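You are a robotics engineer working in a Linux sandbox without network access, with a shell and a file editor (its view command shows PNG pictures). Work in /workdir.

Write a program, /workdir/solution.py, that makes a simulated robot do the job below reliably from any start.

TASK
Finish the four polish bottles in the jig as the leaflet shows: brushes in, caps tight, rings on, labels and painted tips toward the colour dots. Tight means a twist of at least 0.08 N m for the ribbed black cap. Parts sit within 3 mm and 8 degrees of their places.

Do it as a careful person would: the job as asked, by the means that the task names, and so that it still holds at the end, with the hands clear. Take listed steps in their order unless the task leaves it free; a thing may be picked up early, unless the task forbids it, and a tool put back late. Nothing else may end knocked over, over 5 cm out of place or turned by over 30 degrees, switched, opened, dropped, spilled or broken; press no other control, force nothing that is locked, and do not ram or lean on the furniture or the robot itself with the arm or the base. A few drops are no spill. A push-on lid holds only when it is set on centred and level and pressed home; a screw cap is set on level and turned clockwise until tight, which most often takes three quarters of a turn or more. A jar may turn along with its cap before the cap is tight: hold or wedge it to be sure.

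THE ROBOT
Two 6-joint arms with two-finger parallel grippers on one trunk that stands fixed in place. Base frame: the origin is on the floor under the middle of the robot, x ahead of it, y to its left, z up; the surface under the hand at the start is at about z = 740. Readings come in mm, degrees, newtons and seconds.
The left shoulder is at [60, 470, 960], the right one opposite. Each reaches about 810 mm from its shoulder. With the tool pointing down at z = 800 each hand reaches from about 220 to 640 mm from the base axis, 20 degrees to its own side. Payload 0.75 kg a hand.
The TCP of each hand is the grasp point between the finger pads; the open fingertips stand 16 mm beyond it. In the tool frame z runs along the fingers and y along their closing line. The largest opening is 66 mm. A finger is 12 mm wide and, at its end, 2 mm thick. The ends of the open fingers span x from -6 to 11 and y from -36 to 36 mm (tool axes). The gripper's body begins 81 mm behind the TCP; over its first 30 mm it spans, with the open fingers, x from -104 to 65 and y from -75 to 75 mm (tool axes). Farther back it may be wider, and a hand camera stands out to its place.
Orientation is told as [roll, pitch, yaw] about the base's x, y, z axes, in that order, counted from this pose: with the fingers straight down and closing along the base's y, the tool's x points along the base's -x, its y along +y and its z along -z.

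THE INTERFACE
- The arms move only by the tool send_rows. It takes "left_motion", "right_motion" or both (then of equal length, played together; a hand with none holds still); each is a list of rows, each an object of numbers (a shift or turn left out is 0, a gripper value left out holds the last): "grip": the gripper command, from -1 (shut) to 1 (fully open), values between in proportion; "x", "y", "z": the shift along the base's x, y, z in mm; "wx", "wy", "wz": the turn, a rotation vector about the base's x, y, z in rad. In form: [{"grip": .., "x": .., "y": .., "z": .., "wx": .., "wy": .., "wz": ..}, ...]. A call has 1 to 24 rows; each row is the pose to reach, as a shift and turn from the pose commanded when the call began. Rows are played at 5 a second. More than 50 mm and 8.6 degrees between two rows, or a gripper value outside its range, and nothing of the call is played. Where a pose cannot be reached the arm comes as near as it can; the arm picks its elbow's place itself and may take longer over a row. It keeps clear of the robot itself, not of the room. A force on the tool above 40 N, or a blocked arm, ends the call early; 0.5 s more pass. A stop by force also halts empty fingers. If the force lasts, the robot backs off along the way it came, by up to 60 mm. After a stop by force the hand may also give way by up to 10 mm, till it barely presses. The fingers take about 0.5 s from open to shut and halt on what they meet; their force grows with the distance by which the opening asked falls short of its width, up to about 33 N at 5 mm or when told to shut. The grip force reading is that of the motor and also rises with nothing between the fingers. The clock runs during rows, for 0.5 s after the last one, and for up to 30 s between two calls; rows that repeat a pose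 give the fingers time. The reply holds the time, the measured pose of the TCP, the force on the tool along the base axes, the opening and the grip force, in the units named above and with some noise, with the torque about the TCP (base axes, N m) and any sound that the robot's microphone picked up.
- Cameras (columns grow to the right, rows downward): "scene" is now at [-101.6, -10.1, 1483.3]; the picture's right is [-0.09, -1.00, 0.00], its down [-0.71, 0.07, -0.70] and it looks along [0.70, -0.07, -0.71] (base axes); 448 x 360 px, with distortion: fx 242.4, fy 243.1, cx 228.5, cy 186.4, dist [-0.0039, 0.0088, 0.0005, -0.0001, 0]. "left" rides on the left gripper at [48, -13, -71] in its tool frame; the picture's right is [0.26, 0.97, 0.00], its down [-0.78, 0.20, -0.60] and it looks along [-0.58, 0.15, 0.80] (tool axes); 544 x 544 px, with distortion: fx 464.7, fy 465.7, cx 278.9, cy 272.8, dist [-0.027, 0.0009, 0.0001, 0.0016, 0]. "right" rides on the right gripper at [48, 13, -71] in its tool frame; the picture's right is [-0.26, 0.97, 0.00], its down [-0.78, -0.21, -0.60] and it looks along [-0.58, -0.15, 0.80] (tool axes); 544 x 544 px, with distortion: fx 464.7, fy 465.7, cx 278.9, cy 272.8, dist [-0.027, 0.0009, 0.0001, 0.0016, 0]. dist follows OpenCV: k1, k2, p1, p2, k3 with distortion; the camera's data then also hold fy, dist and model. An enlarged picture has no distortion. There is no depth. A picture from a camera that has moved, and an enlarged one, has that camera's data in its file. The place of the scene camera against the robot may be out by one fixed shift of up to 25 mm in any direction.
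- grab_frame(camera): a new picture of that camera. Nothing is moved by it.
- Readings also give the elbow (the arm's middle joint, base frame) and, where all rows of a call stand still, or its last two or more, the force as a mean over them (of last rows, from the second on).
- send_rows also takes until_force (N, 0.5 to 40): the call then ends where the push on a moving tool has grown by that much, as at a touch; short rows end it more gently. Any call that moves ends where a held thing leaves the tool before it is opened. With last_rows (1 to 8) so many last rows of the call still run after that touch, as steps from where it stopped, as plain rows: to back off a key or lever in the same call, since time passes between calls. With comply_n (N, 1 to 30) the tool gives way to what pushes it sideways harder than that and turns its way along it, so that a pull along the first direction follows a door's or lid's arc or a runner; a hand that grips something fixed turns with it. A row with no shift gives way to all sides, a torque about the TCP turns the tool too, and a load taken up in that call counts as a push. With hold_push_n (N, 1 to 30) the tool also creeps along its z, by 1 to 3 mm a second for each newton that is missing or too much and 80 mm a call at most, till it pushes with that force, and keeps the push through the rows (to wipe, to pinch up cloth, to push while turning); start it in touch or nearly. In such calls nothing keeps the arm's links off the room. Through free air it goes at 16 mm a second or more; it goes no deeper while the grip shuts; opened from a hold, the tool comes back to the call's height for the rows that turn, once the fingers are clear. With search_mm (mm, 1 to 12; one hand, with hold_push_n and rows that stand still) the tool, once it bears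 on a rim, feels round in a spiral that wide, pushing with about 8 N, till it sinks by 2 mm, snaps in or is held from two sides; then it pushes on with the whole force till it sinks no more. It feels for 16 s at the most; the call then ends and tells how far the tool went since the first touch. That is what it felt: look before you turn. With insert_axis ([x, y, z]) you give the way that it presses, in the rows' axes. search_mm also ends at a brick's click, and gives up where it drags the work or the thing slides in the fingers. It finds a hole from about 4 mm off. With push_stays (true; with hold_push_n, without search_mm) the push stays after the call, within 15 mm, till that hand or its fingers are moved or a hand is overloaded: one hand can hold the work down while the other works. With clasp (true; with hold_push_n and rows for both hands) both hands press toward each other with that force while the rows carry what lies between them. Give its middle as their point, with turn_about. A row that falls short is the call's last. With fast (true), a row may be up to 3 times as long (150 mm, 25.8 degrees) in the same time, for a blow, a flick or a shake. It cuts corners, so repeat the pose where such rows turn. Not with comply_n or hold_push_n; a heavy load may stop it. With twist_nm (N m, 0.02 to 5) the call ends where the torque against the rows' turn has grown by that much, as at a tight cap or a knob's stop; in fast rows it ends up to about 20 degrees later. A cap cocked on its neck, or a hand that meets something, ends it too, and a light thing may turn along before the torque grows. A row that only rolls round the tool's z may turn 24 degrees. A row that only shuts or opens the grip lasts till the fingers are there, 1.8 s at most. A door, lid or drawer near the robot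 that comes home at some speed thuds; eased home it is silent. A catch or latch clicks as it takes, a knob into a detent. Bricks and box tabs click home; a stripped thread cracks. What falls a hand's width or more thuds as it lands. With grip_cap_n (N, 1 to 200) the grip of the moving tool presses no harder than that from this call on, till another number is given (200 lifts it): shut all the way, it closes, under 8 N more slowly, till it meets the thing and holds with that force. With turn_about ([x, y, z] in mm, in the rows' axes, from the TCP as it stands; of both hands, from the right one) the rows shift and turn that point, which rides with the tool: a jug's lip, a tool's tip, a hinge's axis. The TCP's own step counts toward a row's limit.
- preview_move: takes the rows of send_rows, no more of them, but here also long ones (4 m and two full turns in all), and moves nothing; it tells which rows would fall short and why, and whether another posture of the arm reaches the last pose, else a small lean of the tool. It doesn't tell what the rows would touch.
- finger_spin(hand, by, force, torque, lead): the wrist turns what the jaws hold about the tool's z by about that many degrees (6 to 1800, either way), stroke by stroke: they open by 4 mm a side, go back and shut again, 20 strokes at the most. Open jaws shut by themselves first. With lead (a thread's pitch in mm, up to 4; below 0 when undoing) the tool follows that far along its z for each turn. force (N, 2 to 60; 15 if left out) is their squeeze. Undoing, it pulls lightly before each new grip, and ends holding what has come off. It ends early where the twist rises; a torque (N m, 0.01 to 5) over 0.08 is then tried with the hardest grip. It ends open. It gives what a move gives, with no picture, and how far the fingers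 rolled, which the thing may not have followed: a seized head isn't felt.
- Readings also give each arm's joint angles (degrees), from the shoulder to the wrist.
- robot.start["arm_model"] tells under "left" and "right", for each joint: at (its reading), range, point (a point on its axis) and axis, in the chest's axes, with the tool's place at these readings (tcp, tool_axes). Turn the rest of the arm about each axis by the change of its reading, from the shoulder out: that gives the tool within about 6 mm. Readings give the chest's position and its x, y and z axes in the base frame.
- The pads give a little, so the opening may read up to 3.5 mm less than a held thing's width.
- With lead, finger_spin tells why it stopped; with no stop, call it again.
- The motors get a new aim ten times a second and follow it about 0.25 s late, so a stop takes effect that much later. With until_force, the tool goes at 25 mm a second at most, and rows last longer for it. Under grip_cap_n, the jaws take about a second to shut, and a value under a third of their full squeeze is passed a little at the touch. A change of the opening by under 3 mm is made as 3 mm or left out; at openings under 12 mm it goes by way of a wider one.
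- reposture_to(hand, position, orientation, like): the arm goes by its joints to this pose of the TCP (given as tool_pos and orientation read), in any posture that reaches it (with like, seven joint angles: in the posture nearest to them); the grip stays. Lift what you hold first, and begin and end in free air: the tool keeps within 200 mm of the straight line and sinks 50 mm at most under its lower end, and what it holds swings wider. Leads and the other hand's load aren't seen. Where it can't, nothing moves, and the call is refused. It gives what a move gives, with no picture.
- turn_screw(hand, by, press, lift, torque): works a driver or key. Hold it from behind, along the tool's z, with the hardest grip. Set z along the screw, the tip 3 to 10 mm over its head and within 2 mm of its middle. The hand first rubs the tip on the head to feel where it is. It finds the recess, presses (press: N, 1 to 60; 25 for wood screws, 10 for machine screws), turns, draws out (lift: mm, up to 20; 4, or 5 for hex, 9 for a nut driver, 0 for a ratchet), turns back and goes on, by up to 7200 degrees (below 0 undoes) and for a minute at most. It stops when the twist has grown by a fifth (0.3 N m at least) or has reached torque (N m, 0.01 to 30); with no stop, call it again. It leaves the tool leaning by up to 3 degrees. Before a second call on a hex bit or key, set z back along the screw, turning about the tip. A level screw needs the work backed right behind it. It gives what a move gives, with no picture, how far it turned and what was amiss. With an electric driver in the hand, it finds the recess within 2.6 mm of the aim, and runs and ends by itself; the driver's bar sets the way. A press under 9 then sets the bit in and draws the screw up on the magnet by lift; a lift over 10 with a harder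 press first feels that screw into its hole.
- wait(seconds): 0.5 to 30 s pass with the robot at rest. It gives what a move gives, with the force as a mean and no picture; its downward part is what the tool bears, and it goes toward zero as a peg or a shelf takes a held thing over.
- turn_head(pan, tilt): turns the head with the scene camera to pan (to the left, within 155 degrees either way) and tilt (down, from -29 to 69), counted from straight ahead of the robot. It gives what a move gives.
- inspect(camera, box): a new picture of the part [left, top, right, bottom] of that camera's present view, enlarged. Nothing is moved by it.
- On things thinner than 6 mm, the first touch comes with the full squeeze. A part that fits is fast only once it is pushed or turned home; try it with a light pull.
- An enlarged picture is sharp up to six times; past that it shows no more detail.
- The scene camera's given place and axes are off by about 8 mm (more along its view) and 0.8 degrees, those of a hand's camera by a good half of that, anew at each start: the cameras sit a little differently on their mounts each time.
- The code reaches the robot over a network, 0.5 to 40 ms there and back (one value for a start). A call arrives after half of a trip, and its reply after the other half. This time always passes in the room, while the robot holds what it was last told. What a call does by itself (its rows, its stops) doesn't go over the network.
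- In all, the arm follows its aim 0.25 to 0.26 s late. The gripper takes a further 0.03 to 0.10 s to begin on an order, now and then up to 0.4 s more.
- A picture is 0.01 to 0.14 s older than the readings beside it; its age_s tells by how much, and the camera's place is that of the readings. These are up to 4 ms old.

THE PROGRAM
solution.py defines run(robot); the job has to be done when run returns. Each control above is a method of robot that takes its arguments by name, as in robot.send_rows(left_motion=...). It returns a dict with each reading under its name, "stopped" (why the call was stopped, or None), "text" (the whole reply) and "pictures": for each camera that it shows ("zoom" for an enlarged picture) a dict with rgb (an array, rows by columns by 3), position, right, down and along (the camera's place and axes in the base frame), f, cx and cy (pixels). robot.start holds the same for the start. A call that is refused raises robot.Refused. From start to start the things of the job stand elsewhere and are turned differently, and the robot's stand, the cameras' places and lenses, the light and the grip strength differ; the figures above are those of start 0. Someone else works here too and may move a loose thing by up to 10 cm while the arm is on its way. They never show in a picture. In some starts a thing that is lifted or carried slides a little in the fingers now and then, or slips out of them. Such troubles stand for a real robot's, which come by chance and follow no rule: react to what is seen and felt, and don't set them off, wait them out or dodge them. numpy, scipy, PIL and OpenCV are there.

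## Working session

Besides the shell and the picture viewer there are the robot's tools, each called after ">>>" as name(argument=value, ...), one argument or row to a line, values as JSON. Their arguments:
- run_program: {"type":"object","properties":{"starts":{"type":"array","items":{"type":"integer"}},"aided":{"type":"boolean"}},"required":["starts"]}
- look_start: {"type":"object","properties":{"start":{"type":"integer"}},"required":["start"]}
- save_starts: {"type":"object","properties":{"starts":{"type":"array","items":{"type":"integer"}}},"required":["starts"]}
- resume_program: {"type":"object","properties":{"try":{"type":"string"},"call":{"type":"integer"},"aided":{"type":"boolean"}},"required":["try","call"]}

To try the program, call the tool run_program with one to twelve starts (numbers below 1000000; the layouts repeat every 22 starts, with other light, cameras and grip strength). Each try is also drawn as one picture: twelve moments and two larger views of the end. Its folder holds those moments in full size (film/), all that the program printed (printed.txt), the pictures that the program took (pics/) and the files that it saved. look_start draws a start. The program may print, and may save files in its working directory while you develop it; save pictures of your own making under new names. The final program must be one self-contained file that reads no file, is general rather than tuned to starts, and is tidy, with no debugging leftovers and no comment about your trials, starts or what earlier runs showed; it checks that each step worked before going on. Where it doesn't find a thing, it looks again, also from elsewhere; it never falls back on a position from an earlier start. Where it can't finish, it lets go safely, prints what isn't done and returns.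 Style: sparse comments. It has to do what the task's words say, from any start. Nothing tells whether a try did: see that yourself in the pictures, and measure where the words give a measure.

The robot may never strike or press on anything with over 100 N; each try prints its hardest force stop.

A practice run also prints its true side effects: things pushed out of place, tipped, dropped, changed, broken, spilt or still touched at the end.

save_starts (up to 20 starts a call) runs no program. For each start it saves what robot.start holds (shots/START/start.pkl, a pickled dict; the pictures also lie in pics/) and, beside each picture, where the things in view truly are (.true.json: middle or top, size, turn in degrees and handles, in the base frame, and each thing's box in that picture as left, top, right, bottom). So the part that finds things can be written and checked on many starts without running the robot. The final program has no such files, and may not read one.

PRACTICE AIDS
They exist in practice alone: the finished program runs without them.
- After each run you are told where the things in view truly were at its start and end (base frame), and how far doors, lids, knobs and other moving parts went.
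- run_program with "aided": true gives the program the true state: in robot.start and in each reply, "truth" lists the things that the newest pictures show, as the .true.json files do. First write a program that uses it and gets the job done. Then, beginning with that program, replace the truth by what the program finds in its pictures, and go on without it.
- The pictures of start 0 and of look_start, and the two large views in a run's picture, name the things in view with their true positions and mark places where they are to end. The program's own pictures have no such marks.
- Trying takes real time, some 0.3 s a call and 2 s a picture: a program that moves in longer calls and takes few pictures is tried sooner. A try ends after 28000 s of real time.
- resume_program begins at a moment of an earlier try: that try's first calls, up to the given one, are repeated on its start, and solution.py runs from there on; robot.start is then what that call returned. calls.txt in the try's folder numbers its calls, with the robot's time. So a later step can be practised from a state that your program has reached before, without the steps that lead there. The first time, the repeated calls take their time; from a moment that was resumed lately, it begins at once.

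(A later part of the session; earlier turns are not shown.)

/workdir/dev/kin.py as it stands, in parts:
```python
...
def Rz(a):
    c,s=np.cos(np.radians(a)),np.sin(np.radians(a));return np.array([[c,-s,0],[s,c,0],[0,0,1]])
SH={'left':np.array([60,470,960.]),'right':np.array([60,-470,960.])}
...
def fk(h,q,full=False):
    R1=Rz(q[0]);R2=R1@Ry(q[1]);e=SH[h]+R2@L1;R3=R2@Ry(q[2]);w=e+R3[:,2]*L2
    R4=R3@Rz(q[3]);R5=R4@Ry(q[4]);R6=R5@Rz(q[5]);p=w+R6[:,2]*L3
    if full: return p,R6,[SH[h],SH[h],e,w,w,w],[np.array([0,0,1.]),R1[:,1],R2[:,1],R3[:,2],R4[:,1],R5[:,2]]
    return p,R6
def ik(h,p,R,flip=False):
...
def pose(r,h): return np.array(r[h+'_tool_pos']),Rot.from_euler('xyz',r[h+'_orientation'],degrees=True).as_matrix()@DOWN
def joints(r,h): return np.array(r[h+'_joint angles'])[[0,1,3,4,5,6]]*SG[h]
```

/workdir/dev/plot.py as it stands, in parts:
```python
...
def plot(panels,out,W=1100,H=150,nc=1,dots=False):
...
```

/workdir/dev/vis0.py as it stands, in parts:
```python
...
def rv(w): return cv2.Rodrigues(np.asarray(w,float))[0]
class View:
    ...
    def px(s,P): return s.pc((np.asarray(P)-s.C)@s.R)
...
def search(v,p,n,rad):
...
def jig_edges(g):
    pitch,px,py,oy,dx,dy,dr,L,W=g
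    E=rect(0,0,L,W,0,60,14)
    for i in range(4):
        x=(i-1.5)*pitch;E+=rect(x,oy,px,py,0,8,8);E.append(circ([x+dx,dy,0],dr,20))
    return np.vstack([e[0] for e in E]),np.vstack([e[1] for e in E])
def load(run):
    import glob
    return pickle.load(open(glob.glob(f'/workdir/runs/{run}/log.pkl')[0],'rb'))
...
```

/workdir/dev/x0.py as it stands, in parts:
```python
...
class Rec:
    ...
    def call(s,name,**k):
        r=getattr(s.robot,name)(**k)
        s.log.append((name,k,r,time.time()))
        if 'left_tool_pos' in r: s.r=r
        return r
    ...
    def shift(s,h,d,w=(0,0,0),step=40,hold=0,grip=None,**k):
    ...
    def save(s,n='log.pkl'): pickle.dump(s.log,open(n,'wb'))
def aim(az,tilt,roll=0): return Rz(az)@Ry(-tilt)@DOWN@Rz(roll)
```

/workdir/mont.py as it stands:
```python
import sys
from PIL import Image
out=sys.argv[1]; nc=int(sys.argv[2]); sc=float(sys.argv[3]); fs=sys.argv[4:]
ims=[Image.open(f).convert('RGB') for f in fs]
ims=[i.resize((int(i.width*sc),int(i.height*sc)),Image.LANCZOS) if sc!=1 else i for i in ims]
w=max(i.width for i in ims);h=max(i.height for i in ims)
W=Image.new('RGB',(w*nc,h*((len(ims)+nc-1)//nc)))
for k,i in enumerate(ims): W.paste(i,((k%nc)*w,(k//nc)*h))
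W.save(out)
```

>>> run_program(
  starts=[3,12,14,19],
  aided=true,
)

```text
start 3: the program ran to its end; ended at 351 s after 443 calls; force stops 0; side effects: none; picture: runs/007_start3/film.png
truly, at the start (base frame, mm): capping jig middle [566.0, 30.0, 752.0], turned -90.0 degrees; square pink bottle middle [526.0, 223.0, 769.0], turned -46.0 degrees; bottle brush middle [477.0, -209.0, 778.0], turned -90.0 degrees; pink swatch ring middle [551.0, 301.0, 753.0], turned -105.0 degrees; square teal bottle middle [476.0, 293.0, 772.0], turned 149.0 degrees; bottle brush middle [543.0, -209.0, 778.0], turned -90.0 degrees; teal swatch ring middle [674.0, 348.0, 753.0], turned -90.0 degrees; square purple bottle middle [630.0, 297.0, 772.0], turned -136.0 degrees; bottle brush middle [609.0, -209.0, 778.0], turned -90.0 degrees; purple swatch ring middle [477.0, 364.0, 753.0], turned -95.0 degrees; square orange bottle middle [648.0, 203.0, 754.0], turned -142.0 degrees; bottle brush middle [675.0, -209.0, 778.0], turned -90.0 degrees; orange swatch ring middle [575.0, 400.0, 747.0], turned -176.0 degrees; ribbed black cap middle [544.0, -291.0, 758.0], turned -129.0 degrees; ribbed black cap middle [398.0, -200.0, 750.0], turned -2.0 degrees; ribbed black cap middle [483.0, -264.0, 758.0], turned 65.0 degrees
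truly, at the end (base frame, mm): capping jig middle [566.0, 30.0, 752.0], turned -90.0 degrees; square pink bottle middle [526.0, 223.0, 769.0], turned -46.0 degrees; pink swatch ring middle [551.0, 301.0, 753.0], turned -105.0 degrees; square teal bottle middle [476.0, 293.0, 772.0], turned 149.0 degrees; bottle brush middle [543.0, -209.0, 778.0], turned -90.0 degrees; square purple bottle middle [630.0, 297.0, 772.0], turned -136.0 degrees; bottle brush middle [609.0, -209.0, 778.0], turned -90.0 degrees; purple swatch ring middle [477.0, 364.0, 753.0], turned -95.0 degrees; square orange bottle middle [648.0, 203.0, 754.0], turned -142.0 degrees; bottle brush middle [675.0, -209.0, 778.0], turned -90.0 degrees; ribbed black cap middle [544.0, -291.0, 758.0], turned -129.0 degrees; ribbed black cap middle [398.0, -200.0, 750.0], turned -2.0 degrees; ribbed black cap middle [483.0, -264.0, 758.0], turned 65.0 degrees; ribbed black cap middle [675.0, -281.0, 766.0], turned -90.0 degrees; black powder jar middle [446.0, -490.0, 761.0], turned -90.0 degrees; purple powder jar middle [446.0, -555.0, 761.0], turned -90.0 degrees

start 12: the program crashed; ended at 50 s after 89 calls; force stops 0; side effects: none; picture: runs/007_start12/film.png
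truly, at the start (base frame, mm): capping jig middle [552.0, 1.0, 752.0], turned 83.0 degrees; square pink bottle middle [609.0, 272.0, 772.0], turned -90.0 degrees; pink swatch ring middle [542.0, 348.0, 753.0], turned -90.0 degrees; square teal bottle middle [599.0, 192.0, 754.0], turned 112.0 degrees; bottle brush middle [543.0, -209.0, 778.0], turned -90.0 degrees; teal swatch ring middle [674.0, 360.0, 753.0], turned -99.0 degrees; square purple bottle middle [619.0, 423.0, 754.0], turned -116.0 degrees; bottle brush middle [609.0, -209.0, 778.0], turned -90.0 degrees; purple swatch ring middle [476.0, 348.0, 753.0], turned -90.0 degrees; square orange bottle middle [675.0, 259.0, 772.0], turned -25.0 degrees; bottle brush middle [675.0, -209.0, 778.0], turned -90.0 degrees; orange swatch ring middle [608.0, 348.0, 753.0], turned -90.0 degrees; ribbed black cap middle [477.0, -281.0, 766.0], turned -90.0 degrees; ribbed black cap middle [432.0, -308.0, 755.0], turned -145.0 degrees; ribbed black cap middle [549.0, -334.0, 750.0], turned -94.0 degrees; ribbed black cap middle [527.0, -257.0, 758.0], turned 134.0 degrees
truly, at the end (base frame, mm): capping jig middle [552.0, 1.0, 752.0], turned 83.0 degrees; bottle brush middle [477.0, -209.0, 778.0], turned -90.0 degrees; pink swatch ring middle [542.0, 348.0, 753.0], turned -90.0 degrees; square teal bottle middle [599.0, 192.0, 754.0], turned 112.0 degrees; bottle brush middle [543.0, -209.0, 778.0], turned -90.0 degrees; square purple bottle middle [619.0, 423.0, 754.0], turned -116.0 degrees; bottle brush middle [609.0, -209.0, 778.0], turned -90.0 degrees; purple swatch ring middle [476.0, 348.0, 753.0], turned -90.0 degrees; bottle brush middle [675.0, -209.0, 778.0], turned -90.0 degrees; orange swatch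 ring middle [608.0, 348.0, 753.0], turned -90.0 degrees; ribbed black cap middle [477.0, -281.0, 766.0], turned -90.0 degrees; ribbed black cap middle [432.0, -308.0, 755.0], turned -145.0 degrees; ribbed black cap middle [549.0, -334.0, 750.0], turned -94.0 degrees; ribbed black cap middle [527.0, -257.0, 758.0], turned 134.0 degrees; bottle board middle [576.0, 310.0, 744.0], turned -90.0 degrees; black powder jar middle [446.0, -490.0, 761.0], turned -90.0 degrees
Traceback (most recent call last):
  File "solution.py", line 100, in run
    jgo(h,q);cur=q;S.call('grab_frame',camera=h);k+=1
    ~~~^^^^^
  File "solution.py", line 80, in jgo
    r=S.call('send_rows',**{h+'_motion':rows})
  File "solution.py", line 12, in call
    r=getattr(s.robot,name)(**k)
Refused: row 1 steps farther than a row can; nothing moved

start 14: the program ran to its end; ended at 350 s after 442 calls; force stops 0; side effects: none; picture: runs/007_start14/film.png
truly, at the start (base frame, mm): capping jig middle [528.0, -9.0, 752.0], turned 99.0 degrees; square pink bottle middle [609.0, 272.0, 772.0], turned -90.0 degrees; pink swatch ring middle [542.0, 348.0, 753.0], turned -90.0 degrees; square teal bottle middle [582.0, 197.0, 754.0], turned -173.0 degrees; teal swatch ring middle [674.0, 348.0, 753.0], turned -90.0 degrees; square purple bottle middle [706.0, 198.0, 754.0], turned 117.0 degrees; bottle brush middle [609.0, -209.0, 778.0], turned -90.0 degrees; purple swatch ring middle [476.0, 348.0, 753.0], turned -90.0 degrees; square orange bottle middle [523.0, 283.0, 772.0], turned -179.0 degrees; bottle brush middle [675.0, -209.0, 778.0], turned -90.0 degrees; orange swatch ring middle [608.0, 348.0, 753.0], turned -90.0 degrees; ribbed black cap middle [473.0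, -330.0, 754.0], turned -16.0 degrees; ribbed black cap middle [524.0, -274.0, 758.0], turned 37.0 degrees; ribbed black cap middle [609.0, -281.0, 766.0], turned -90.0 degrees; ribbed black cap middle [675.0, -281.0, 766.0], turned -90.0 degrees; bottle board middle [576.0, 310.0, 744.0], turned -90.0 degrees
truly, at the end (base frame, mm): capping jig middle [528.0, -9.0, 752.0], turned 99.0 degrees; square pink bottle middle [609.0, 272.0, 772.0], turned -90.0 degrees; bottle brush middle [477.0, -209.0, 778.0], turned -90.0 degrees; pink swatch ring middle [542.0, 348.0, 753.0], turned -90.0 degrees; square teal bottle middle [582.0, 197.0, 754.0], turned -173.0 degrees; bottle brush middle [543.0, -209.0, 778.0], turned -90.0 degrees; teal swatch ring middle [674.0, 348.0, 753.0], turned -90.0 degrees; square purple bottle middle [706.0, 198.0, 754.0], turned 117.0 degrees; bottle brush middle [609.0, -209.0, 778.0], turned -90.0 degrees; purple swatch ring middle [476.0, 348.0, 753.0], turned -90.0 degrees; square orange bottle middle [523.0, 283.0, 772.0], turned -179.0 degrees; bottle brush middle [675.0, -209.0, 778.0], turned -90.0 degrees; orange swatch ring middle [608.0, 348.0, 753.0], turned -90.0 degrees; ribbed black cap middle [473.0, -330.0, 754.0], turned -16.0 degrees; ribbed black cap middle [524.0, -274.0, 758.0], turned 37.0 degrees; ribbed black cap middle [609.0, -281.0, 766.0], turned -90.0 degrees

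start 19: the program ran to its end; ended at 329 s after 440 calls; force stops 0; side effects: none; picture: runs/007_start19/film.png
truly, at the start (base frame, mm): capping jig middle [541.0, 1.0, 752.0], turned 71.0 degrees; square pink bottle middle [598.0, 199.0, 754.0], turned 97.0 degrees; pink swatch ring middle [545.0, 367.0, 753.0], turned -152.0 degrees; square teal bottle middle [626.0, 445.0, 754.0], turned -11.0 degrees; bottle brush middle [543.0, -209.0, 778.0], turned -90.0 degrees; teal swatch ring middle [674.0, 348.0, 753.0], turned -90.0 degrees; square purple bottle middle [675.0, 272.0, 772.0], turned -90.0 degrees; bottle brush middle [609.0, -209.0, 778.0], turned -90.0 degrees; purple swatch ring middle [476.0, 348.0, 753.0], turned -90.0 degrees; square orange bottle middle [543.0, 272.0, 772.0], turned -90.0 degrees; bottle brush middle [675.0, -209.0, 778.0], turned -90.0 degrees; orange swatch ring middle [604.0, 331.0, 753.0], turned -180.0 degrees; ribbed black cap middle [499.0, -306.0, 758.0], turned 36.0 degrees; ribbed black cap middle [477.0, -176.0, 758.0], turned 16.0 degrees; ribbed black cap middle [550.0, -265.0, 758.0], turned 60.0 degrees; ribbed black cap middle [426.0, -366.0, 750.0], turned 63.0 degrees
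truly, at the end (base frame, mm): capping jig middle [541.0, 1.0, 752.0], turned 71.0 degrees; square pink bottle middle [598.0, 199.0, 754.0], turned 97.0 degrees; bottle brush middle [477.0, -209.0, 778.0], turned -90.0 degrees; pink swatch ring middle [545.0, 367.0, 753.0], turned -152.0 degrees; square teal bottle middle [626.0, 445.0, 754.0], turned -11.0 degrees; bottle brush middle [543.0, -209.0, 778.0], turned -90.0 degrees; teal swatch ring middle [674.0, 348.0, 753.0], turned -90.0 degrees; square purple bottle middle [675.0, 272.0, 772.0], turned -90.0 degrees; bottle brush middle [609.0, -209.0, 778.0], turned -90.0 degrees; purple swatch ring middle [476.0, 348.0, 753.0], turned -90.0 degrees; square orange bottle middle [543.0, 272.0, 772.0], turned -90.0 degrees; bottle brush middle [675.0, -209.0, 778.0], turned -90.0 degrees; orange swatch ring middle [604.0, 331.0, 753.0], turned -180.0 degrees; ribbed black cap middle [499.0, -306.0, 758.0], turned 36.0 degrees; ribbed black cap middle [477.0, -176.0, 758.0], turned 16.0 degrees; ribbed black cap middle [550.0, -265.0, 758.0], turned 60.0 degrees
```

```bash
cd /workdir/dev; cat > a3.py <<'EOF'
from vis0 import *
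import sys
G=np.array([72,14.85,14.85,3,-18,-23,6.9,150,33.])
P,T=jig_edges(G)
D=np.array([[(i-1.5)*72-18,-23,0] for i in range(4)])
HUE=[(320,350),(160,195),(255,295),(8,26)]
def dots(v):
    hsv=cv2.cvtColor(v.rgb.astype(np.float32)/255,cv2.COLOR_RGB2HSV);out=[]
    for k,(a,b) in enumerate(HUE):
        m=((hsv[...,0]>a)&(hsv[...,0]<b)&(hsv[...,1]>(.3 if k<3 else .62))&(hsv[...,2]>.2)).astype(np.uint8)
        n,l,st,c=cv2.connectedComponentsWithStats(m);out.append(c[1:][st[1:,4]>40])
    return out
def fit(v,Rj,pj):
    def proj(x,P): return v.px((P@Rj.T+pj-v.C)@rv(x[3:]).T+v.C+x[:3])
    x=np.zeros(6);p=proj(x,D);I=[];t=[]
    for k,c in enumerate(dots(v)):
        if len(c):
            d=np.linalg.norm(c-p[k],axis=1)
            if d.min()<45: I.append(k);t.append(c[d.argmin()])
    if len(I)<2: return None
    x=least_squares(lambda x:np.r_[(proj(x,D[I])-t).ravel(),x/[5,5,5,.03,.03,.03]],x,loss='soft_l1').x
    dark=cv2.dilate((v.img.max(2)<60).astype(np.uint8),np.ones((9,9)))
    for rad in (8,6,4,3,2):
        p=proj(x,P);t=proj(x,P+T*.1)-p;t/=np.linalg.norm(t,axis=1)[:,None];n=t[:,::-1]*[1,-1]
        ok=np.flatnonzero((p>5).all(1)&(p<538).all(1));ok=ok[dark[p[ok,1].astype(int),p[ok,0].astype(int)]==0]
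        d,s=search(v,p[ok],n[ok],rad);m=s>4;ok=ok[m];tg=p[ok]+n[ok]*d[m,None]
        r=least_squares(lambda x:np.r_[((proj(x,P[ok])-tg)*n[ok]).sum(1),x/[50,50,50,.3,.3,.3]],x,loss='cauchy',f_scale=rad*.15,x_scale='jac');x=r.x
    Rc=rv(x[3:]).T@v.R;C=v.C-rv(x[3:]).T@x[:3]
    return dict(R=Rc,C=C,n=len(ok),med=np.median(np.abs(r.fun)),H=r.jac.T@r.jac,x=x,R0=v.R,C0=v.C,nd=len(I))
for s in (3,14,19):
    L=load(f'007_start{s}');J=[t for t in L[0][2]['truth'] if t['name']=='capping jig'][0]
    pj=np.array(J['centre'])+[0,0,12.5];Rj=Rz(J['yaw']);out=[]
    cmd={h:pose(L[0][2],h) for h in SH}
    for n,k,r,t in L[1:]:
        if n=='send_rows':
            last=r
            for h in SH:
                if h+'_motion' in k:
                    a=k[h+'_motion'][-1];cmd[h]=(cmd[h][0]+[a['x'],a['y'],a['z']],rv([a['wx'],a['wy'],a['wz']])@cmd[h][1]);nr=len(k[h+'_motion'])
        if n=='grab_frame':
            h=k['camera'];f=fit(View(r['pictures'][h]),Rj,pj) or dict(n=0)
            f.update(h=h,pose=pose(last,h),q=joints(last,h),cmd=cmd[h],nr=nr,F=last[h+'_contact_force'],M=last[h+'_moment']);out.append(f)
    pickle.dump(out,open(f'cal{s}.pkl','wb'))
    ok=[f for f in out if f['n']>60]
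    print(s,len(out),len(ok),np.percentile([f['med'] for f in ok],[10,50,90,99]))
    for h in SH:
        X=np.array([np.r_[f['x'][:3],np.degrees(f['x'][3:])] for f in ok if f['h']==h and f['nr']>1]);print(h,len(X),X.mean(0),X.std(0))
EOF
time python3 a3.py
```

```text
3 214 213 [0.14 0.18 0.24 0.3 ]
left 44 [-10.12  -7.47  -4.57   0.11  -4.11  -2.37] [3.86 2.2  2.81 0.89 0.43 0.72]
right 43 [-2.15  0.55  2.44  3.39  0.18 -2.93] [6.74 9.11 3.89 1.   0.57 1.31]
14 214 212 [0.14 0.2  0.23 0.27]
left 45 [-2.14  3.83  1.17  0.03  0.06 -1.47] [1.42 1.81 2.08 0.29 0.33 0.18]
right 43 [-0.98  2.37 -2.77  0.18  0.81 -0.42] [3.79 3.24 2.08 0.31 0.4  0.26]
19 214 187 [0.14 0.2  0.25 0.28]
left 43 [-5.92 -1.92  3.27 -2.27 -0.38  2.34] [2.96 2.   2.64 0.5  0.74 0.43]
right 44 [-5.99 -9.28  3.62  3.91  3.33 -3.31] [5.68 7.04 4.04 0.95 1.2  1.22]
real	0m29.918s
user	0m29.613s
sys	0m1.586s
```

```bash
cd /workdir/dev; cat > a4.py <<'EOF'
from vis0 import *
from plot import plot
Pn=[]
for s in (3,14):
    out=pickle.load(open(f'cal{s}.pkl','rb'))
    for h in SH:
        F=[f for f in out if f['h']==h and f['n']>60]
        A=np.array([f['pose'][1].T@(f['C0']-f['pose'][0]) for f in F]);M=Rot.from_matrix([f['pose'][1].T@f['R0'] for f in F]);m=M.mean()
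        print(s,h,A.mean(0),A.std(0),np.degrees(m.as_rotvec()),np.degrees((M*m.inv()).as_rotvec()).std(0))
        B=np.array([fk(h,f['q'])[0]-f['pose'][0] for f in F]);print(B.mean(0),B.std(0))
        B=np.array([f['pose'][1].T@(f['C0']-fk(h,f['q'])[0]) for f in F]);print(B.mean(0),B.std(0))
        Pn.append((f'{s}{h}',[A[:,i]-A[:,i].mean() for i in range(3)]))
plot(Pn,'../m1.png')
EOF
python3 a4.py
```

```text
3 left [ 47.95 -12.23 -70.16] [0.37 0.24 0.21] [-31.16 -23.97  72.5 ] [0.03 0.04 0.03]
[-0.06  0.05  0.02] [0.25 0.25 0.32]
[ 47.85 -12.27 -70.13] [0.45 0.34 0.32]
3 right [ 47.78  12.63 -71.51] [0.25 0.31 0.17] [-25.7  -33.41 100.83] [0.04 0.04 0.03]
[-0.09  0.01  0.02] [0.24 0.25 0.36]
[ 47.72  12.55 -71.47] [0.36 0.38 0.31]
14 left [ 48.25 -12.94 -69.87] [0.38 0.46 0.18] [-31.14 -24.04  72.44] [0.04 0.04 0.03]
[-0.03  0.05  0.03] [0.25 0.27 0.32]
[ 48.18 -12.98 -69.81] [0.44 0.49 0.28]
14 right [ 47.96  12.8  -71.84] [0.19 0.21 0.18] [-25.62 -33.4  100.79] [0.04 0.05 0.04]
[-0.06 -0.03  0.06] [0.29 0.25 0.32]
[ 47.91  12.78 -71.76] [0.35 0.3  0.29]
```

```bash
cd /workdir/dev; cat > a5.py <<'EOF'
from vis0 import *
from plot import plot
import sys
def grav(h,q):
    p,R,O,A=fk(h,q,True);w=O[3];e=O[2]
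    m=[(1,0.8,(O[1]+e)/2),(2,0.7,(e+w)/2),(5,0.9,w+R[:,2]*90-R[:,0]*5)]
    return np.array([sum(np.cross(c-O[j],[0,0,-9.81e-3*k])@A[j] for jj,k,c in m if jj>=j) for j in range(6)])
def prep(f):
    h=f['h'];q=ik(h,*f['pose']);f['qq']=q;f['g']=grav(h,q);p,R,O,A=fk(h,q,True)
    f['J']=np.array([np.r_[np.cross(A[j],f['C0']-O[j])*np.pi/180,A[j]] for j in range(6)]).T
    Jt=np.array([np.r_[np.cross(A[j],p-O[j])*1e-3,A[j]] for j in range(6)]).T
    f['tau']=Jt.T@np.r_[f['F'],f['M']]
    c=ik(h,*f['cmd']);f['lag']=c-q if c is not None else np.zeros(6)
    f['O'],f['A']=O,A
def model(f,a,opt):
    h=f['h'];dq=a[:6]+a[12:18]*f['g']+a[18:24]*f['lag']*('lag' in opt)+a[24:30]*np.tanh(f['g']/.05)*('sg' in opt)
    if 'ecc' in opt: dq=dq+a[39:45]*np.sin(np.radians(f['qq']))+a[45:51]*np.cos(np.radians(f['qq']))
    p0,R0=f['pose'];p,R,O,A=fk(h,f['qq']+dq,True)
    if 'len' in opt: p=p+(O[2]-O[1])*a[30]/300+(O[3]-O[2])*a[31]/300
    if 'base' in opt:
        B=rv(np.radians(a[36:39]));p=B@(p-SH[h])+SH[h]+a[33:36];R=B@R
    c=R0.T@(f['C0']-p0) if 'camrd' in opt else np.array([48,-12.8*(1 if h=='left' else -1),-71])
    return p+R@(c+a[6:9]),R@rv(np.radians(a[9:12]))@R0.T@f['R0']
SIG=np.r_[[3]*6,[4]*3,[.5]*3,[1]*6,[1]*6,[1]*6,[3]*3,[5]*3,[1]*3,[2]*12]
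def run(s,opt,pr=True):
    out=[f for f in pickle.load(open(f'cal{s}.pkl','rb')) if f['n']>130 and f['med']<.3 and np.abs(f['x'][3:]).max()<.16]
    for f in out: prep(f)
    res_all={}
    for h in SH:
        F=[f for i,f in enumerate(out) if f['h']==h and (f['nr']>1 or i%3==0)]
        def err(a,f):
            C,R=model(f,a,opt);w=Rot.from_matrix(f['R']@R.T).as_rotvec()
            tip=f['R']@np.array([0,0,100.])
            return np.r_[f['C']+tip-C-R@[0,0,100.],np.degrees(w)]
        def res(a): return np.concatenate([err(a,f)/[.5,.5,.5,.2,.2,.2] for f in F]+[a/SIG])
        r=least_squares(res,np.zeros(len(SIG)),loss='soft_l1',max_nfev=8);a=r.x
        E=np.array([err(a,f) for f in F])
        print(s,h,opt,len(F),'rms',1.48*np.median(np.abs(E),0))
        if pr: print(' off',a[:6],'cam',a[6:12],'\n comp',a[12:18],'lag',a[18:24],'sg',a[24:30],'\n len',a[30:32],'base',a[33:39],'ecc',a[39:51])
        F=[f for f in out if f['h']==h];res_all[h]=(F,np.array([err(a,f) for f in F]))
    return res_all
if __name__=='__main__':
    for opt in ([],['camrd'],['camrd','lag'],['camrd','lag','sg'],['camrd','lag','sg','base','len'],['camrd','lag','sg','base','len','ecc']):
        r=run(3,opt,len(opt)>4)
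EOF
time python3 a5.py
```

```text
3 left [] 63 rms [0.49 1.4  0.72 0.3  0.23 0.14]
3 right [] 63 rms [2.01 1.34 1.22 1.82 0.36 1.61]
3 left ['camrd'] 63 rms [0.93 2.23 1.29 0.27 0.86 0.11]
3 right ['camrd'] 63 rms [2.31 1.37 1.45 1.73 0.34 1.58]
3 left ['camrd', 'lag'] 63 rms [1.52 1.53 0.93 0.3  0.22 0.19]
3 right ['camrd', 'lag'] 63 rms [1.54 1.22 1.11 1.23 0.42 1.42]
3 left ['camrd', 'lag', 'sg'] 63 rms [1.4  1.99 0.97 0.36 1.1  0.27]
3 right ['camrd', 'lag', 'sg'] 63 rms [1.83 1.08 0.93 1.08 0.4  1.42]
3 left ['camrd', 'lag', 'sg', 'base', 'len'] 63 rms [0.82 1.07 0.63 0.12 0.15 0.1 ]
 off [ 0.78  0.62 -0.52 -2.46  3.66  0.32] cam [-3.54  2.54 -0.91  0.02  0.5  -0.84] 
 comp [ 0.   -0.04  0.14 -0.24  0.66  0.01] lag [ 0.01 -0.01  0.03 -0.16 -0.08 -0.14] sg [-0.    0.56 -0.46  0.06 -0.68  0.16] 
 len [1.   1.16] base [ 3.9   0.3   0.53 -0.73 -0.5   0.7 ] ecc [0. 0. 0. 0. 0. 0. 0. 0. 0. 0. 0. 0.]
3 right ['camrd', 'lag', 'sg', 'base', 'len'] 63 rms [1.65 0.99 0.8  0.85 0.51 1.4 ]
 off [-0.03  0.24  0.   -0.73  0.45 -0.75] cam [-0.13 -0.03  0.05  0.04  0.51 -0.75] 
 comp [ 0.   -0.02 -0.07 -0.02  0.11  0.  ] lag [ 0.13  0.06  0.05  0.15 -0.17 -0.44] sg [ 0.    0.24  0.   -0.11  0.43  0.04] 
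 len [0.05 0.1 ] base [ 0.15  0.05  0.02 -0.35 -0.01 -0.03] ecc [0. 0. 0. 0. 0. 0. 0. 0. 0. 0. 0. 0.]
3 left ['camrd', 'lag', 'sg', 'base', 'len', 'ecc'] 63 rms [1.33 2.2  0.97 0.23 1.39 0.18]
 off [ 0.6   0.16 -0.14 -0.7   0.99 -0.2 ] cam [-0.38  0.37 -0.12 -0.03  0.69 -0.42] 
 comp [ 0.   -0.02 -0.17 -0.03  0.26  0.  ] lag [ 0.07  0.02  0.11 -0.28 -0.08 -0.1 ] sg [-0.    0.16 -0.14 -0.15  0.66  0.04] 
 len [0.14 0.14] base [ 0.29  0.02  0.11 -0.48  0.47  0.59] ecc [-0.63 -0.2  -0.12  0.05  0.74  0.12  0.21  0.26  0.09 -0.68  0.47 -0.  ]
3 right ['camrd', 'lag', 'sg', 'base', 'len', 'ecc'] 63 rms [1.66 1.33 1.84 3.17 0.37 3.77]
 off [-0.04  0.02  0.02 -0.13  0.05 -0.09] cam [-0.    0.    0.01  0.02  0.03 -0.1 ] 
 comp [ 0.    0.03  0.08 -0.01  0.01  0.  ] lag [ 0.    0.01  0.07  0.17 -0.1  -0.13] sg [ 0.    0.02  0.02 -0.05  0.04  0.  ] 
 len [-0.  0.] base [ 0.01 -0.   -0.   -0.06 -0.03 -0.04] ecc [-0.04 -0.01  0.02  0.02  0.04  0.   -0.    0.03 -0.01 -0.13  0.02 -0.04]
real	0m26.598s
user	0m33.832s
sys	0m0.071s
```

```bash
cd /workdir/dev; python3 - <<'EOF'
s=open('a5.py').read()
s=s.replace("r=least_squares(res,np.zeros(len(SIG)),loss='soft_l1',max_nfev=8);a=r.x","""a=np.zeros(len(SIG))
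        for it in range(2):
            r0=res(a);Jm=np.array([(res(a+np.eye(len(a))[i]*1e-3)-r0)/1e-3 for i in range(len(a))]).T;d=0*a;w=np.ones(len(r0))
            for k in range(8):
                d=-np.linalg.lstsq(Jm*w[:,None],r0*w,rcond=None)[0];w=1/np.sqrt(np.sqrt(1+(r0+Jm@d)**2));w[-len(a):]=1
            a=a+d""")
s=s.replace("    for opt in ([],","    for s in (3,19):\n      for opt in ([],").replace("        r=run(3,opt,len(opt)>4)","        r=run(s,opt,len(opt)==3 or len(opt)>5)")
open('a5.py','w').write(s)
EOF
time python3 a5.py
```

```text
3 left [] 63 rms [0.53 1.58 0.73 0.27 0.22 0.13]
3 right [] 63 rms [0.69 0.72 0.58 0.2  0.21 0.11]
3 left ['camrd'] 63 rms [0.52 1.49 0.71 0.29 0.23 0.13]
3 right ['camrd'] 63 rms [0.59 0.82 0.58 0.21 0.21 0.1 ]
3 left ['camrd', 'lag'] 63 rms [0.67 1.32 0.74 0.21 0.17 0.11]
3 right ['camrd', 'lag'] 63 rms [0.6  0.77 0.56 0.22 0.2  0.11]
3 left ['camrd', 'lag', 'sg'] 63 rms [0.6  1.2  0.72 0.24 0.17 0.12]
 off [ 1.77  1.75 -0.96 -2.55  3.57 -0.15] cam [-4.08  3.45 -2.94  0.08  0.44 -0.09] 
 comp [ 0.   -0.13 -0.19 -1.94  0.27  0.02] lag [-0.11 -0.02  0.   -0.15 -0.05 -0.16] sg [-0.    0.19 -0.11  0.22 -0.02  0.26] 
 len [-0. -0.] base [0. 0. 0. 0. 0. 0.] ecc [0. 0. 0. 0. 0. 0. 0. 0. 0. 0. 0. 0.]
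3 right ['camrd', 'lag', 'sg'] 63 rms [0.58 0.76 0.56 0.21 0.19 0.12]
 off [-0.11  0.46 -0.73 -1.17  1.74 -3.11] cam [-2.24  1.38  3.76  0.19  0.87 -0.12] 
 comp [-0.   -0.04  0.08 -0.32  0.75  0.02] lag [-0.06 -0.01 -0.   -0.12 -0.02 -0.08] sg [ 0.    0.05 -0.08 -0.04  0.13  0.17] 
 len [0. 0.] base [0. 0. 0. 0. 0. 0.] ecc [0. 0. 0. 0. 0. 0. 0. 0. 0. 0. 0. 0.]
3 left ['camrd', 'lag', 'sg', 'base', 'len'] 63 rms [0.42 0.35 0.45 0.1  0.16 0.09]
3 right ['camrd', 'lag', 'sg', 'base', 'len'] 63 rms [0.41 0.34 0.53 0.09 0.11 0.11]
3 left ['camrd', 'lag', 'sg', 'base', 'len', 'ecc'] 63 rms [0.47 0.36 0.37 0.11 0.13 0.08]
 off [ 0.76 -0.19  0.12 -2.41  3.43 -1.15] cam [-1.56  1.94 -6.28  0.12  0.31 -0.08] 
 comp [-0.    0.11 -0.16 -0.17  0.14 -0.  ] lag [-0.05 -0.02 -0.   -0.15 -0.1  -0.11] sg [ 0.   -0.02  0.01  0.01 -0.12 -0.01] 
 len [-2.7  -3.35] base [15.63 -1.43 -3.71 -0.1   0.15  0.08] ecc [ 0.15 -0.55  0.19  0.1   0.12  0.1   0.12 -0.61 -0.33  0.16 -0.3  -0.01]
3 right ['camrd', 'lag', 'sg', 'base', 'len', 'ecc'] 63 rms [0.36 0.29 0.46 0.08 0.11 0.08]
 off [ 0.19 -0.19 -0.38 -0.96  2.12 -2.75] cam [-0.96  3.32  0.91  0.48  0.73 -0.11] 
 comp [ 0.   -0.12  0.1  -0.44  0.24  0.03] lag [-0.05  0.02  0.01 -0.07 -0.03 -0.08] sg [ 0.   -0.02 -0.04 -0.01  0.02  0.27] 
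 len [-0.5  -1.03] base [ 7.76  0.95 -2.53 -0.44  0.68  0.02] ecc [-0.02  0.71  0.09 -0.27 -0.   -0.21  0.24 -0.17 -0.06 -0.3  -0.11  0.13]
19 left [] 63 rms [1.19 0.98 0.39 0.24 0.16 0.14]
19 right [] 52 rms [1.   0.5  0.67 0.13 0.19 0.09]
19 left ['camrd'] 63 rms [1.37 0.92 0.38 0.24 0.14 0.15]
19 right ['camrd'] 52 rms [1.   0.48 0.58 0.13 0.17 0.08]
19 left ['camrd', 'lag'] 63 rms [1.25 0.99 0.43 0.26 0.12 0.12]
19 right ['camrd', 'lag'] 52 rms [0.86 0.46 0.55 0.12 0.16 0.11]
19 left ['camrd', 'lag', 'sg'] 63 rms [1.28 0.98 0.41 0.28 0.13 0.12]
 off [ 0.19  1.27 -1.46  0.62  2.02  2.58] cam [ 0.66  3.15  2.44  0.3   0.52 -0.01] 
 comp [ 0.   -0.06  0.04  0.23  0.34 -0.  ] lag [-0.07 -0.03 -0.05 -0.19 -0.07 -0.17] sg [-0.    0.14 -0.16 -0.11 -0.08  0.02] 
 len [-0.  0.] base [0. 0. 0. 0. 0. 0.] ecc [0. 0. 0. 0. 0. 0. 0. 0. 0. 0. 0. 0.]
19 right ['camrd', 'lag', 'sg'] 52 rms [0.88 0.44 0.55 0.12 0.16 0.11]
 off [ 2.16  1.02 -0.68 -6.01  0.15  0.58] cam [-5.52 -6.72  3.85 -0.2   0.17  0.07] 
 comp [ 0.   -0.01 -0.12 -0.66  0.33 -0.  ] lag [ 0.02 -0.04 -0.05 -0.13 -0.11 -0.08] sg [-0.    0.11 -0.08  0.02  0.02  0.  ] 
 len [0. 0.] base [0. 0. 0. 0. 0. 0.] ecc [0. 0. 0. 0. 0. 0. 0. 0. 0. 0. 0. 0.]
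19 left ['camrd', 'lag', 'sg', 'base', 'len'] 63 rms [0.44 0.63 0.36 0.09 0.11 0.09]
19 right ['camrd', 'lag', 'sg', 'base', 'len'] 52 rms [0.62 0.49 0.42 0.12 0.15 0.08]
19 left ['camrd', 'lag', 'sg', 'base', 'len', 'ecc'] 63 rms [0.41 0.5  0.29 0.09 0.12 0.14]
 off [ 1.1   0.47 -0.89  0.56  1.91  2.45] cam [2.09 1.9  2.39 0.19 0.22 0.02] 
 comp [-0.   -0.13  0.1   0.4  -0.21 -0.01] lag [-0.1  -0.03 -0.06 -0.1  -0.13 -0.11] sg [ 0.    0.05 -0.1  -0.01 -0.04 -0.02] 
 len [-2.36 -3.57] base [ 8.39 -6.36  2.12  0.43  0.2   0.12] ecc [ 1.16  1.03  0.27  0.12 -0.03 -0.01 -0.59 -0.01 -0.31 -0.06 -0.11 -0.11]
19 right ['camrd', 'lag', 'sg', 'base', 'len', 'ecc'] 52 rms [0.57 0.38 0.4  0.1  0.16 0.06]
 off [ 1.36  0.27 -0.44 -6.28 -0.1   0.61] cam [-5.2  -6.3   4.68 -0.31  0.12  0.07] 
 comp [ 0.    0.25 -0.14 -0.23  0.   -0.01] lag [ 0.01 -0.02 -0.02 -0.03 -0.03 -0.03] sg [ 0.    0.03 -0.05  0.02 -0.01 -0.21] 
 len [2.81 0.31] base [-0.99 -1.25  0.94  0.31 -0.13  0.15] ecc [ 0.24 -1.77  0.02 -0.11  0.12 -0.01  0.78  0.15  0.15  0.16  0.2   0.11]
real	0m16.554s
user	0m19.847s
sys	0m0.044s
```

```bash
cd /workdir/dev; python3 - <<'EOF'
s=open('a5.py').read()
s=s[:s.index("if __name__")]
s=s.replace("SIG=np.r_[[3]*6,[4]*3,[.5]*3,[1]*6,[1]*6,[1]*6,[3]*3,[5]*3,[1]*3,[2]*12]","SIG=np.r_[[3]*6,[6]*3,[.5]*3,[1]*6,[1]*6,[1]*6,[10]*3,[20]*3,[1]*3,[2]*12]")
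s=s.replace("B=rv(np.radians(a[36:39]))","B=rv(np.radians(a[36:39])*('brot' in opt))").replace("a[12:18]*f['g']","a[12:18]*f['g']*('comp' in opt)")
s=s.replace("'\\n comp'","'comp'").replace("'\\n len'","'len'")
s=s.replace("if pr: print(' off',a[:6],'cam',a[6:12],'comp',a[12:18],'lag',a[18:24],'sg',a[24:30],'len',a[30:32],'base',a[33:39],'ecc',a[39:51])","if pr: print('   off',a[:6],'cam',a[6:12],*[f'{k} {v}' for k,v in dict(comp=a[12:18],lag=a[18:24],sg=a[24:30],len=a[30:32],base=a[33:36],brot=a[36:39],ecc=a[39:51]).items() if k in opt])")
s=s.replace("print(s,h,opt,len(F),'rms',1.48*np.median(np.abs(E),0))","print(s,h,opt,'rms',1.48*np.median(np.abs(E),0),'cost %.0f'%(2*(np.sqrt(1+res(a)**2)-1)).sum())")
s+='''if __name__=='__main__':
    for opt in (['base'],['base','camrd'],['base','camrd','comp'],['base','camrd','comp','lag'],['base','camrd','comp','lag','len'],['base','camrd','comp','lag','brot'],['base','camrd','comp','lag','ecc']):
      for s in (3,14,19):
        r=run(s,opt,len(opt)==4)
'''
open('a5.py','w').write(s)
EOF
time python3 a5.py | sed "s/'base', //; s/'camrd', 'comp', 'lag'/../"
```

```text
3 left ['base'] rms [0.51 0.43 0.46 0.1  0.12 0.1 ] cost 382
3 right ['base'] rms [0.52 0.43 0.54 0.14 0.18 0.09] cost 236
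14 left ['base'] rms [0.4  0.37 0.63 0.1  0.17 0.1 ] cost 198
14 right ['base'] rms [0.6  0.32 0.65 0.18 0.12 0.15] cost 228
19 left ['base'] rms [0.53 0.55 0.44 0.12 0.14 0.11] cost 251
19 right ['base'] rms [0.69 0.45 0.6  0.11 0.18 0.08] cost 223
3 left ['camrd'] rms [0.65 0.39 0.53 0.09 0.12 0.1 ] cost 391
3 right ['camrd'] rms [0.63 0.48 0.44 0.14 0.18 0.09] cost 239
14 left ['camrd'] rms [0.4  0.32 0.55 0.1  0.17 0.1 ] cost 191
14 right ['camrd'] rms [0.63 0.33 0.63 0.18 0.12 0.15] cost 232
19 left ['camrd'] rms [0.56 0.62 0.4  0.12 0.13 0.12] cost 262
19 right ['camrd'] rms [0.56 0.43 0.53 0.12 0.18 0.08] cost 231
3 left ['camrd', 'comp'] rms [0.6  0.37 0.53 0.11 0.13 0.08] cost 383
3 right ['camrd', 'comp'] rms [0.59 0.45 0.54 0.1  0.17 0.08] cost 232
14 left ['camrd', 'comp'] rms [0.38 0.3  0.52 0.09 0.16 0.09] cost 185
14 right ['camrd', 'comp'] rms [0.64 0.3  0.56 0.18 0.14 0.15] cost 225
19 left ['camrd', 'comp'] rms [0.47 0.59 0.44 0.11 0.13 0.11] cost 257
19 right ['camrd', 'comp'] rms [0.57 0.45 0.49 0.12 0.17 0.09] cost 228
3 left [..] rms [0.63 0.26 0.52 0.1  0.14 0.08] cost 368
   off [ 0.76 -0.34 -0.52 -2.35  3.35 -1.26] cam [-2.08  1.85 -4.38  0.2   0.33 -0.05] comp [-0.   -0.    0.13 -0.51 -0.49  0.09] lag [-0.05 -0.01  0.02 -0.17 -0.09 -0.15] base [12.74  2.42 -3.57]
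3 right [..] rms [0.53 0.39 0.46 0.09 0.14 0.1 ] cost 221
   off [ 0.44 -0.64  0.14 -1.17  2.   -2.64] cam [-1.57  3.38  2.1   0.4   0.84 -0.07] comp [-0.    0.03  0.04  0.18  0.29  0.43] lag [-0.05  0.01  0.02 -0.09 -0.03 -0.07] base [ 7.79 -0.34 -2.51]
14 left [..] rms [0.42 0.29 0.46 0.1  0.14 0.08] cost 176
   off [ 0.29  0.33  0.38  0.42 -0.7  -1.31] cam [-2.5   3.5   2.9  -0.15  0.13 -0.06] comp [ 0.    0.03 -0.15  0.01  0.26 -0.33] lag [-0.01  0.   -0.03 -0.06 -0.08 -0.03] base [-4.22 -3.49  4.26]
14 right [..] rms [0.54 0.35 0.6  0.15 0.13 0.13] cost 218
   off [ 0.9   0.25  0.16 -1.1  -0.76  0.87] cam [ 0.03 -4.47 -2.59 -0.03 -0.32  0.06] comp [-0.    0.01  0.01 -0.05  0.19 -0.07] lag [ 0.01 -0.01 -0.03  0.03 -0.02  0.04] base [ 3.22 -3.6   4.14]
19 left [..] rms [0.56 0.61 0.4  0.09 0.16 0.1 ] cost 238
   off [ 0.01  0.24 -0.66  0.56  1.7   2.41] cam [1.7  1.96 3.3  0.14 0.34 0.03] comp [-0.    0.    0.13  0.04 -0.28 -0.02] lag [-0.07 -0.02 -0.07 -0.09 -0.15 -0.09] base [ 5.15 -2.94  1.82]
19 right [..] rms [0.7  0.5  0.43 0.13 0.14 0.08] cost 220
   off [ 2.26  0.83 -0.65 -6.07 -0.05  0.75] cam [-5.09 -6.26  5.06 -0.32  0.03  0.03] comp [-0.   -0.01  0.05 -0.06  0.37 -0.01] lag [ 0.03 -0.02 -0.02 -0.05 -0.02 -0.01] base [2.17 1.24 2.79]
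3 left [.., 'len'] rms [0.46 0.44 0.47 0.1  0.12 0.09] cost 335
3 right [.., 'len'] rms [0.43 0.31 0.49 0.1  0.13 0.1 ] cost 208
14 left [.., 'len'] rms [0.39 0.28 0.43 0.09 0.14 0.08] cost 167
14 right [.., 'len'] rms [0.39 0.27 0.64 0.11 0.11 0.13] cost 180
19 left [.., 'len'] rms [0.5  0.61 0.39 0.1  0.15 0.09] cost 206
19 right [.., 'len'] rms [0.62 0.45 0.46 0.13 0.13 0.08] cost 214
3 left [.., 'brot'] rms [0.59 0.27 0.44 0.1  0.15 0.09] cost 358
3 right [.., 'brot'] rms [0.42 0.42 0.46 0.1  0.12 0.11] cost 194
14 left [.., 'brot'] rms [0.43 0.28 0.46 0.1  0.14 0.08] cost 175
14 right [.., 'brot'] rms [0.56 0.37 0.57 0.13 0.13 0.14] cost 216
19 left [.., 'brot'] rms [0.52 0.52 0.33 0.08 0.14 0.1 ] cost 226
19 right [.., 'brot'] rms [0.72 0.46 0.4  0.12 0.16 0.07] cost 215
3 left [.., 'ecc'] rms [0.36 0.39 0.48 0.11 0.13 0.09] cost 342
3 right [.., 'ecc'] rms [0.4  0.3  0.51 0.1  0.13 0.07] cost 196
14 left [.., 'ecc'] rms [0.35 0.24 0.44 0.09 0.14 0.07] cost 153
14 right [.., 'ecc'] rms [0.45 0.31 0.61 0.11 0.13 0.15] cost 189
19 left [.., 'ecc'] rms [0.52 0.5  0.35 0.09 0.13 0.12] cost 205
19 right [.., 'ecc'] rms [0.62 0.38 0.5  0.11 0.14 0.07] cost 200
real	0m30.648s
user	0m39.762s
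sys	0m0.060s
```

```bash
cd /workdir; cat dev/x0.py dev/kin.py > solution.py; cat >> solution.py <<'EOF'
def run(robot):
    S=Rec(robot)
    import socket; print(socket.gethostname(), os.cpu_count(), os.getcwd())
    def go(h,p,R): S.go(h,p,R);S.go(h,p,R)
    go('left',[330,120,930],aim(-90,20))
    for az in (0,90,180):
        go('right',[330,-140,960],aim(az,0)); S.call('grab_frame',camera='left')
        S.call('inspect',camera='scene',box=[205,130,305,230])
    go('right',[330,-140,960],aim(90,0))
    go('left',[330,170,1010],aim(-90,50))
    for az,g in ((90,1),(0,1),(0,-1),(-90,1)):
        S.shift('right',[0,0,0],grip=g,hold=3)
        go('right',[330,-100,960],aim(az,0)); S.call('grab_frame',camera='left')
    go('right',[330,-330,950],aim(20,0))
    go('left',[330,120,930],aim(-90,0)); S.call('grab_frame',camera='left')
    go('left',[330,120,930],aim(-170,0)); S.call('grab_frame',camera='left')
    go('left',[400,120,880],aim(-170,0)); S.call('grab_frame',camera='left')
    go('left',[443,138,820],aim(-37,0));S.shift('left',[0,0,0],grip=-1,hold=3)
    for i in range(12):
        S.shift('left',[0,0,-4.5]);print(S.r['left_tool_pos'],S.r['left_contact_force'])
    S.call('grab_frame',camera='left')
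    for i in range(12):
        r=S.shift('left',[-12,9,0],step=5);print(S.r['left_tool_pos'],S.r['left_contact_force'],[t['centre']+[t['yaw']] for t in r['truth'] if 'jig' in t['name']])
    S.call('grab_frame',camera='left')
    S.shift('left',[3,-2,0]);S.shift('left',[0,0,100]);S.call('grab_frame',camera='scene')
    S.save()
EOF
hostname
```

```text
bash: hostname: command not found
```

>>> run_program(
  starts=[0],
  aided=true,
)

```text
start 0: the program ran to its end; ended at 77 s after 77 calls; force stops 0; side effects: none; picture: runs/008_start0/film.png
truly, at the start (base frame, mm): capping jig middle [527.0, 71.0, 752.0], turned -37.0 degrees; square pink bottle middle [625.0, 238.0, 772.0], turned 152.0 degrees; pink swatch ring middle [542.0, 348.0, 753.0], turned -90.0 degrees; square teal bottle middle [477.0, 272.0, 772.0], turned -90.0 degrees; teal swatch ring middle [713.0, 373.0, 753.0], turned -60.0 degrees; square purple bottle middle [702.0, 277.0, 772.0], turned 101.0 degrees; purple swatch ring middle [476.0, 348.0, 753.0], turned -90.0 degrees; square orange bottle middle [623.0, 296.0, 772.0], turned 150.0 degrees; bottle brush middle [675.0, -209.0, 778.0], turned -90.0 degrees; orange swatch ring middle [538.0, 293.0, 753.0], turned -14.0 degrees; ribbed black cap middle [396.0, -312.0, 750.0], turned -11.0 degrees; ribbed black cap middle [530.0, -243.0, 758.0], turned 138.0 degrees; ribbed black cap middle [432.0, -275.0, 755.0], turned 119.0 degrees; ribbed black cap middle [446.0, -241.0, 758.0], turned -25.0 degrees; bottle board middle [576.0, 310.0, 744.0], turned -90.0 degrees; brush board middle [576.0, -245.0, 765.0], turned -90.0 degrees
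truly, at the end (base frame, mm): capping jig middle [402.0, 167.0, 752.0], turned -36.0 degrees; square pink bottle middle [625.0, 238.0, 772.0], turned 152.0 degrees; bottle brush middle [477.0, -209.0, 778.0], turned -90.0 degrees; square teal bottle middle [477.0, 272.0, 772.0], turned -90.0 degrees; bottle brush middle [543.0, -209.0, 778.0], turned -90.0 degrees; teal swatch ring middle [713.0, 373.0, 753.0], turned -60.0 degrees; square purple bottle middle [702.0, 277.0, 772.0], turned 101.0 degrees; bottle brush middle [609.0, -209.0, 778.0], turned -90.0 degrees; square orange bottle middle [623.0, 296.0, 772.0], turned 150.0 degrees; bottle brush middle [675.0, -209.0, 778.0], turned -90.0 degrees; ribbed black cap middle [396.0, -312.0, 750.0], turned -11.0 degrees; ribbed black cap middle [530.0, -243.0, 758.0], turned 138.0 degrees; ribbed black cap middle [432.0, -275.0, 755.0], turned 119.0 degrees; ribbed black cap middle [446.0, -241.0, 758.0], turned -25.0 degrees; black powder jar middle [446.0, -490.0, 761.0], turned -90.0 degrees; bottle board middle [576.0, 310.0, 744.0], turned -90.0 degrees
vm 2 /workdir/runs/008_start0
[445.5, 136.2, 812.4] [5.7, -5.5, -0.1]
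[446.7, 135.3, 811.8] [3.2, -3.3, 0.8]
[446.6, 135.2, 809.9] [1.3, -1.9, 2.6]
[446.7, 135.2, 805.0] [-1.1, 0.3, 2.6]
[447.3, 134.8, 802.2] [1.0, -1.8, 3.2]
[448.1, 135.6, 797.9] [0.5, -0.7, 3.0]
[447.4, 136.2, 792.7] [1.0, -1.4, 3.3]
[447.1, 136.7, 786.5] [-1.5, 1.2, 2.5]
[447.9, 136.1, 783.3] [0.0, -0.7, 2.4]
[447.8, 136.0, 779.2] [0.3, -0.3, 3.3]
[447.9, 135.8, 775.0] [1.2, -1.6, 2.8]
[447.6, 136.0, 769.2] [-1.0, -0.1, 2.4]
[440.2, 142.9, 765.6] [13.3, -11.9, -2.6] [[527.0, 71.0, 752.0, -37.0]]
[429.4, 152.3, 767.2] [12.5, -10.4, -2.2] [[516.0, 80.0, 752.0, -37.0]]
[419.8, 161.1, 768.1] [14.3, -10.3, -2.4] [[506.0, 88.0, 752.0, -37.0]]
[409.1, 170.1, 769.8] [13.0, -9.7, -1.3] [[496.0, 97.0, 752.0, -37.0]]
[397.5, 179.2, 771.5] [12.3, -10.2, -1.0] [[485.0, 105.0, 752.0, -37.0]]
[386.6, 187.5, 772.2] [13.6, -8.4, -1.6] [[474.0, 113.0, 752.0, -37.0]]
[375.8, 195.7, 773.1] [13.3, -8.8, -0.2] [[463.0, 121.0, 752.0, -37.0]]
[363.9, 204.2, 773.8] [13.6, -9.0, -1.1] [[452.0, 130.0, 752.0, -37.0]]
[351.5, 213.1, 774.6] [12.1, -10.2, -2.5] [[440.0, 139.0, 752.0, -36.0]]
[342.0, 219.9, 775.2] [14.3, -9.7, 1.3] [[431.0, 146.0, 752.0, -36.0]]
[328.9, 229.5, 775.3] [13.8, -9.0, 1.4] [[418.0, 156.0, 752.0, -36.0]]
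[318.2, 237.8, 775.8] [11.9, -8.3, 2.6] [[407.0, 163.0, 752.0, -36.0]]
```

```bash
cd /workdir/runs/008_start0; python3 ../../mont.py ../../m1.png 4 0.8 $(ls pics/*.png | tail -n +4 | head -16)
```

```text
(no output)
```

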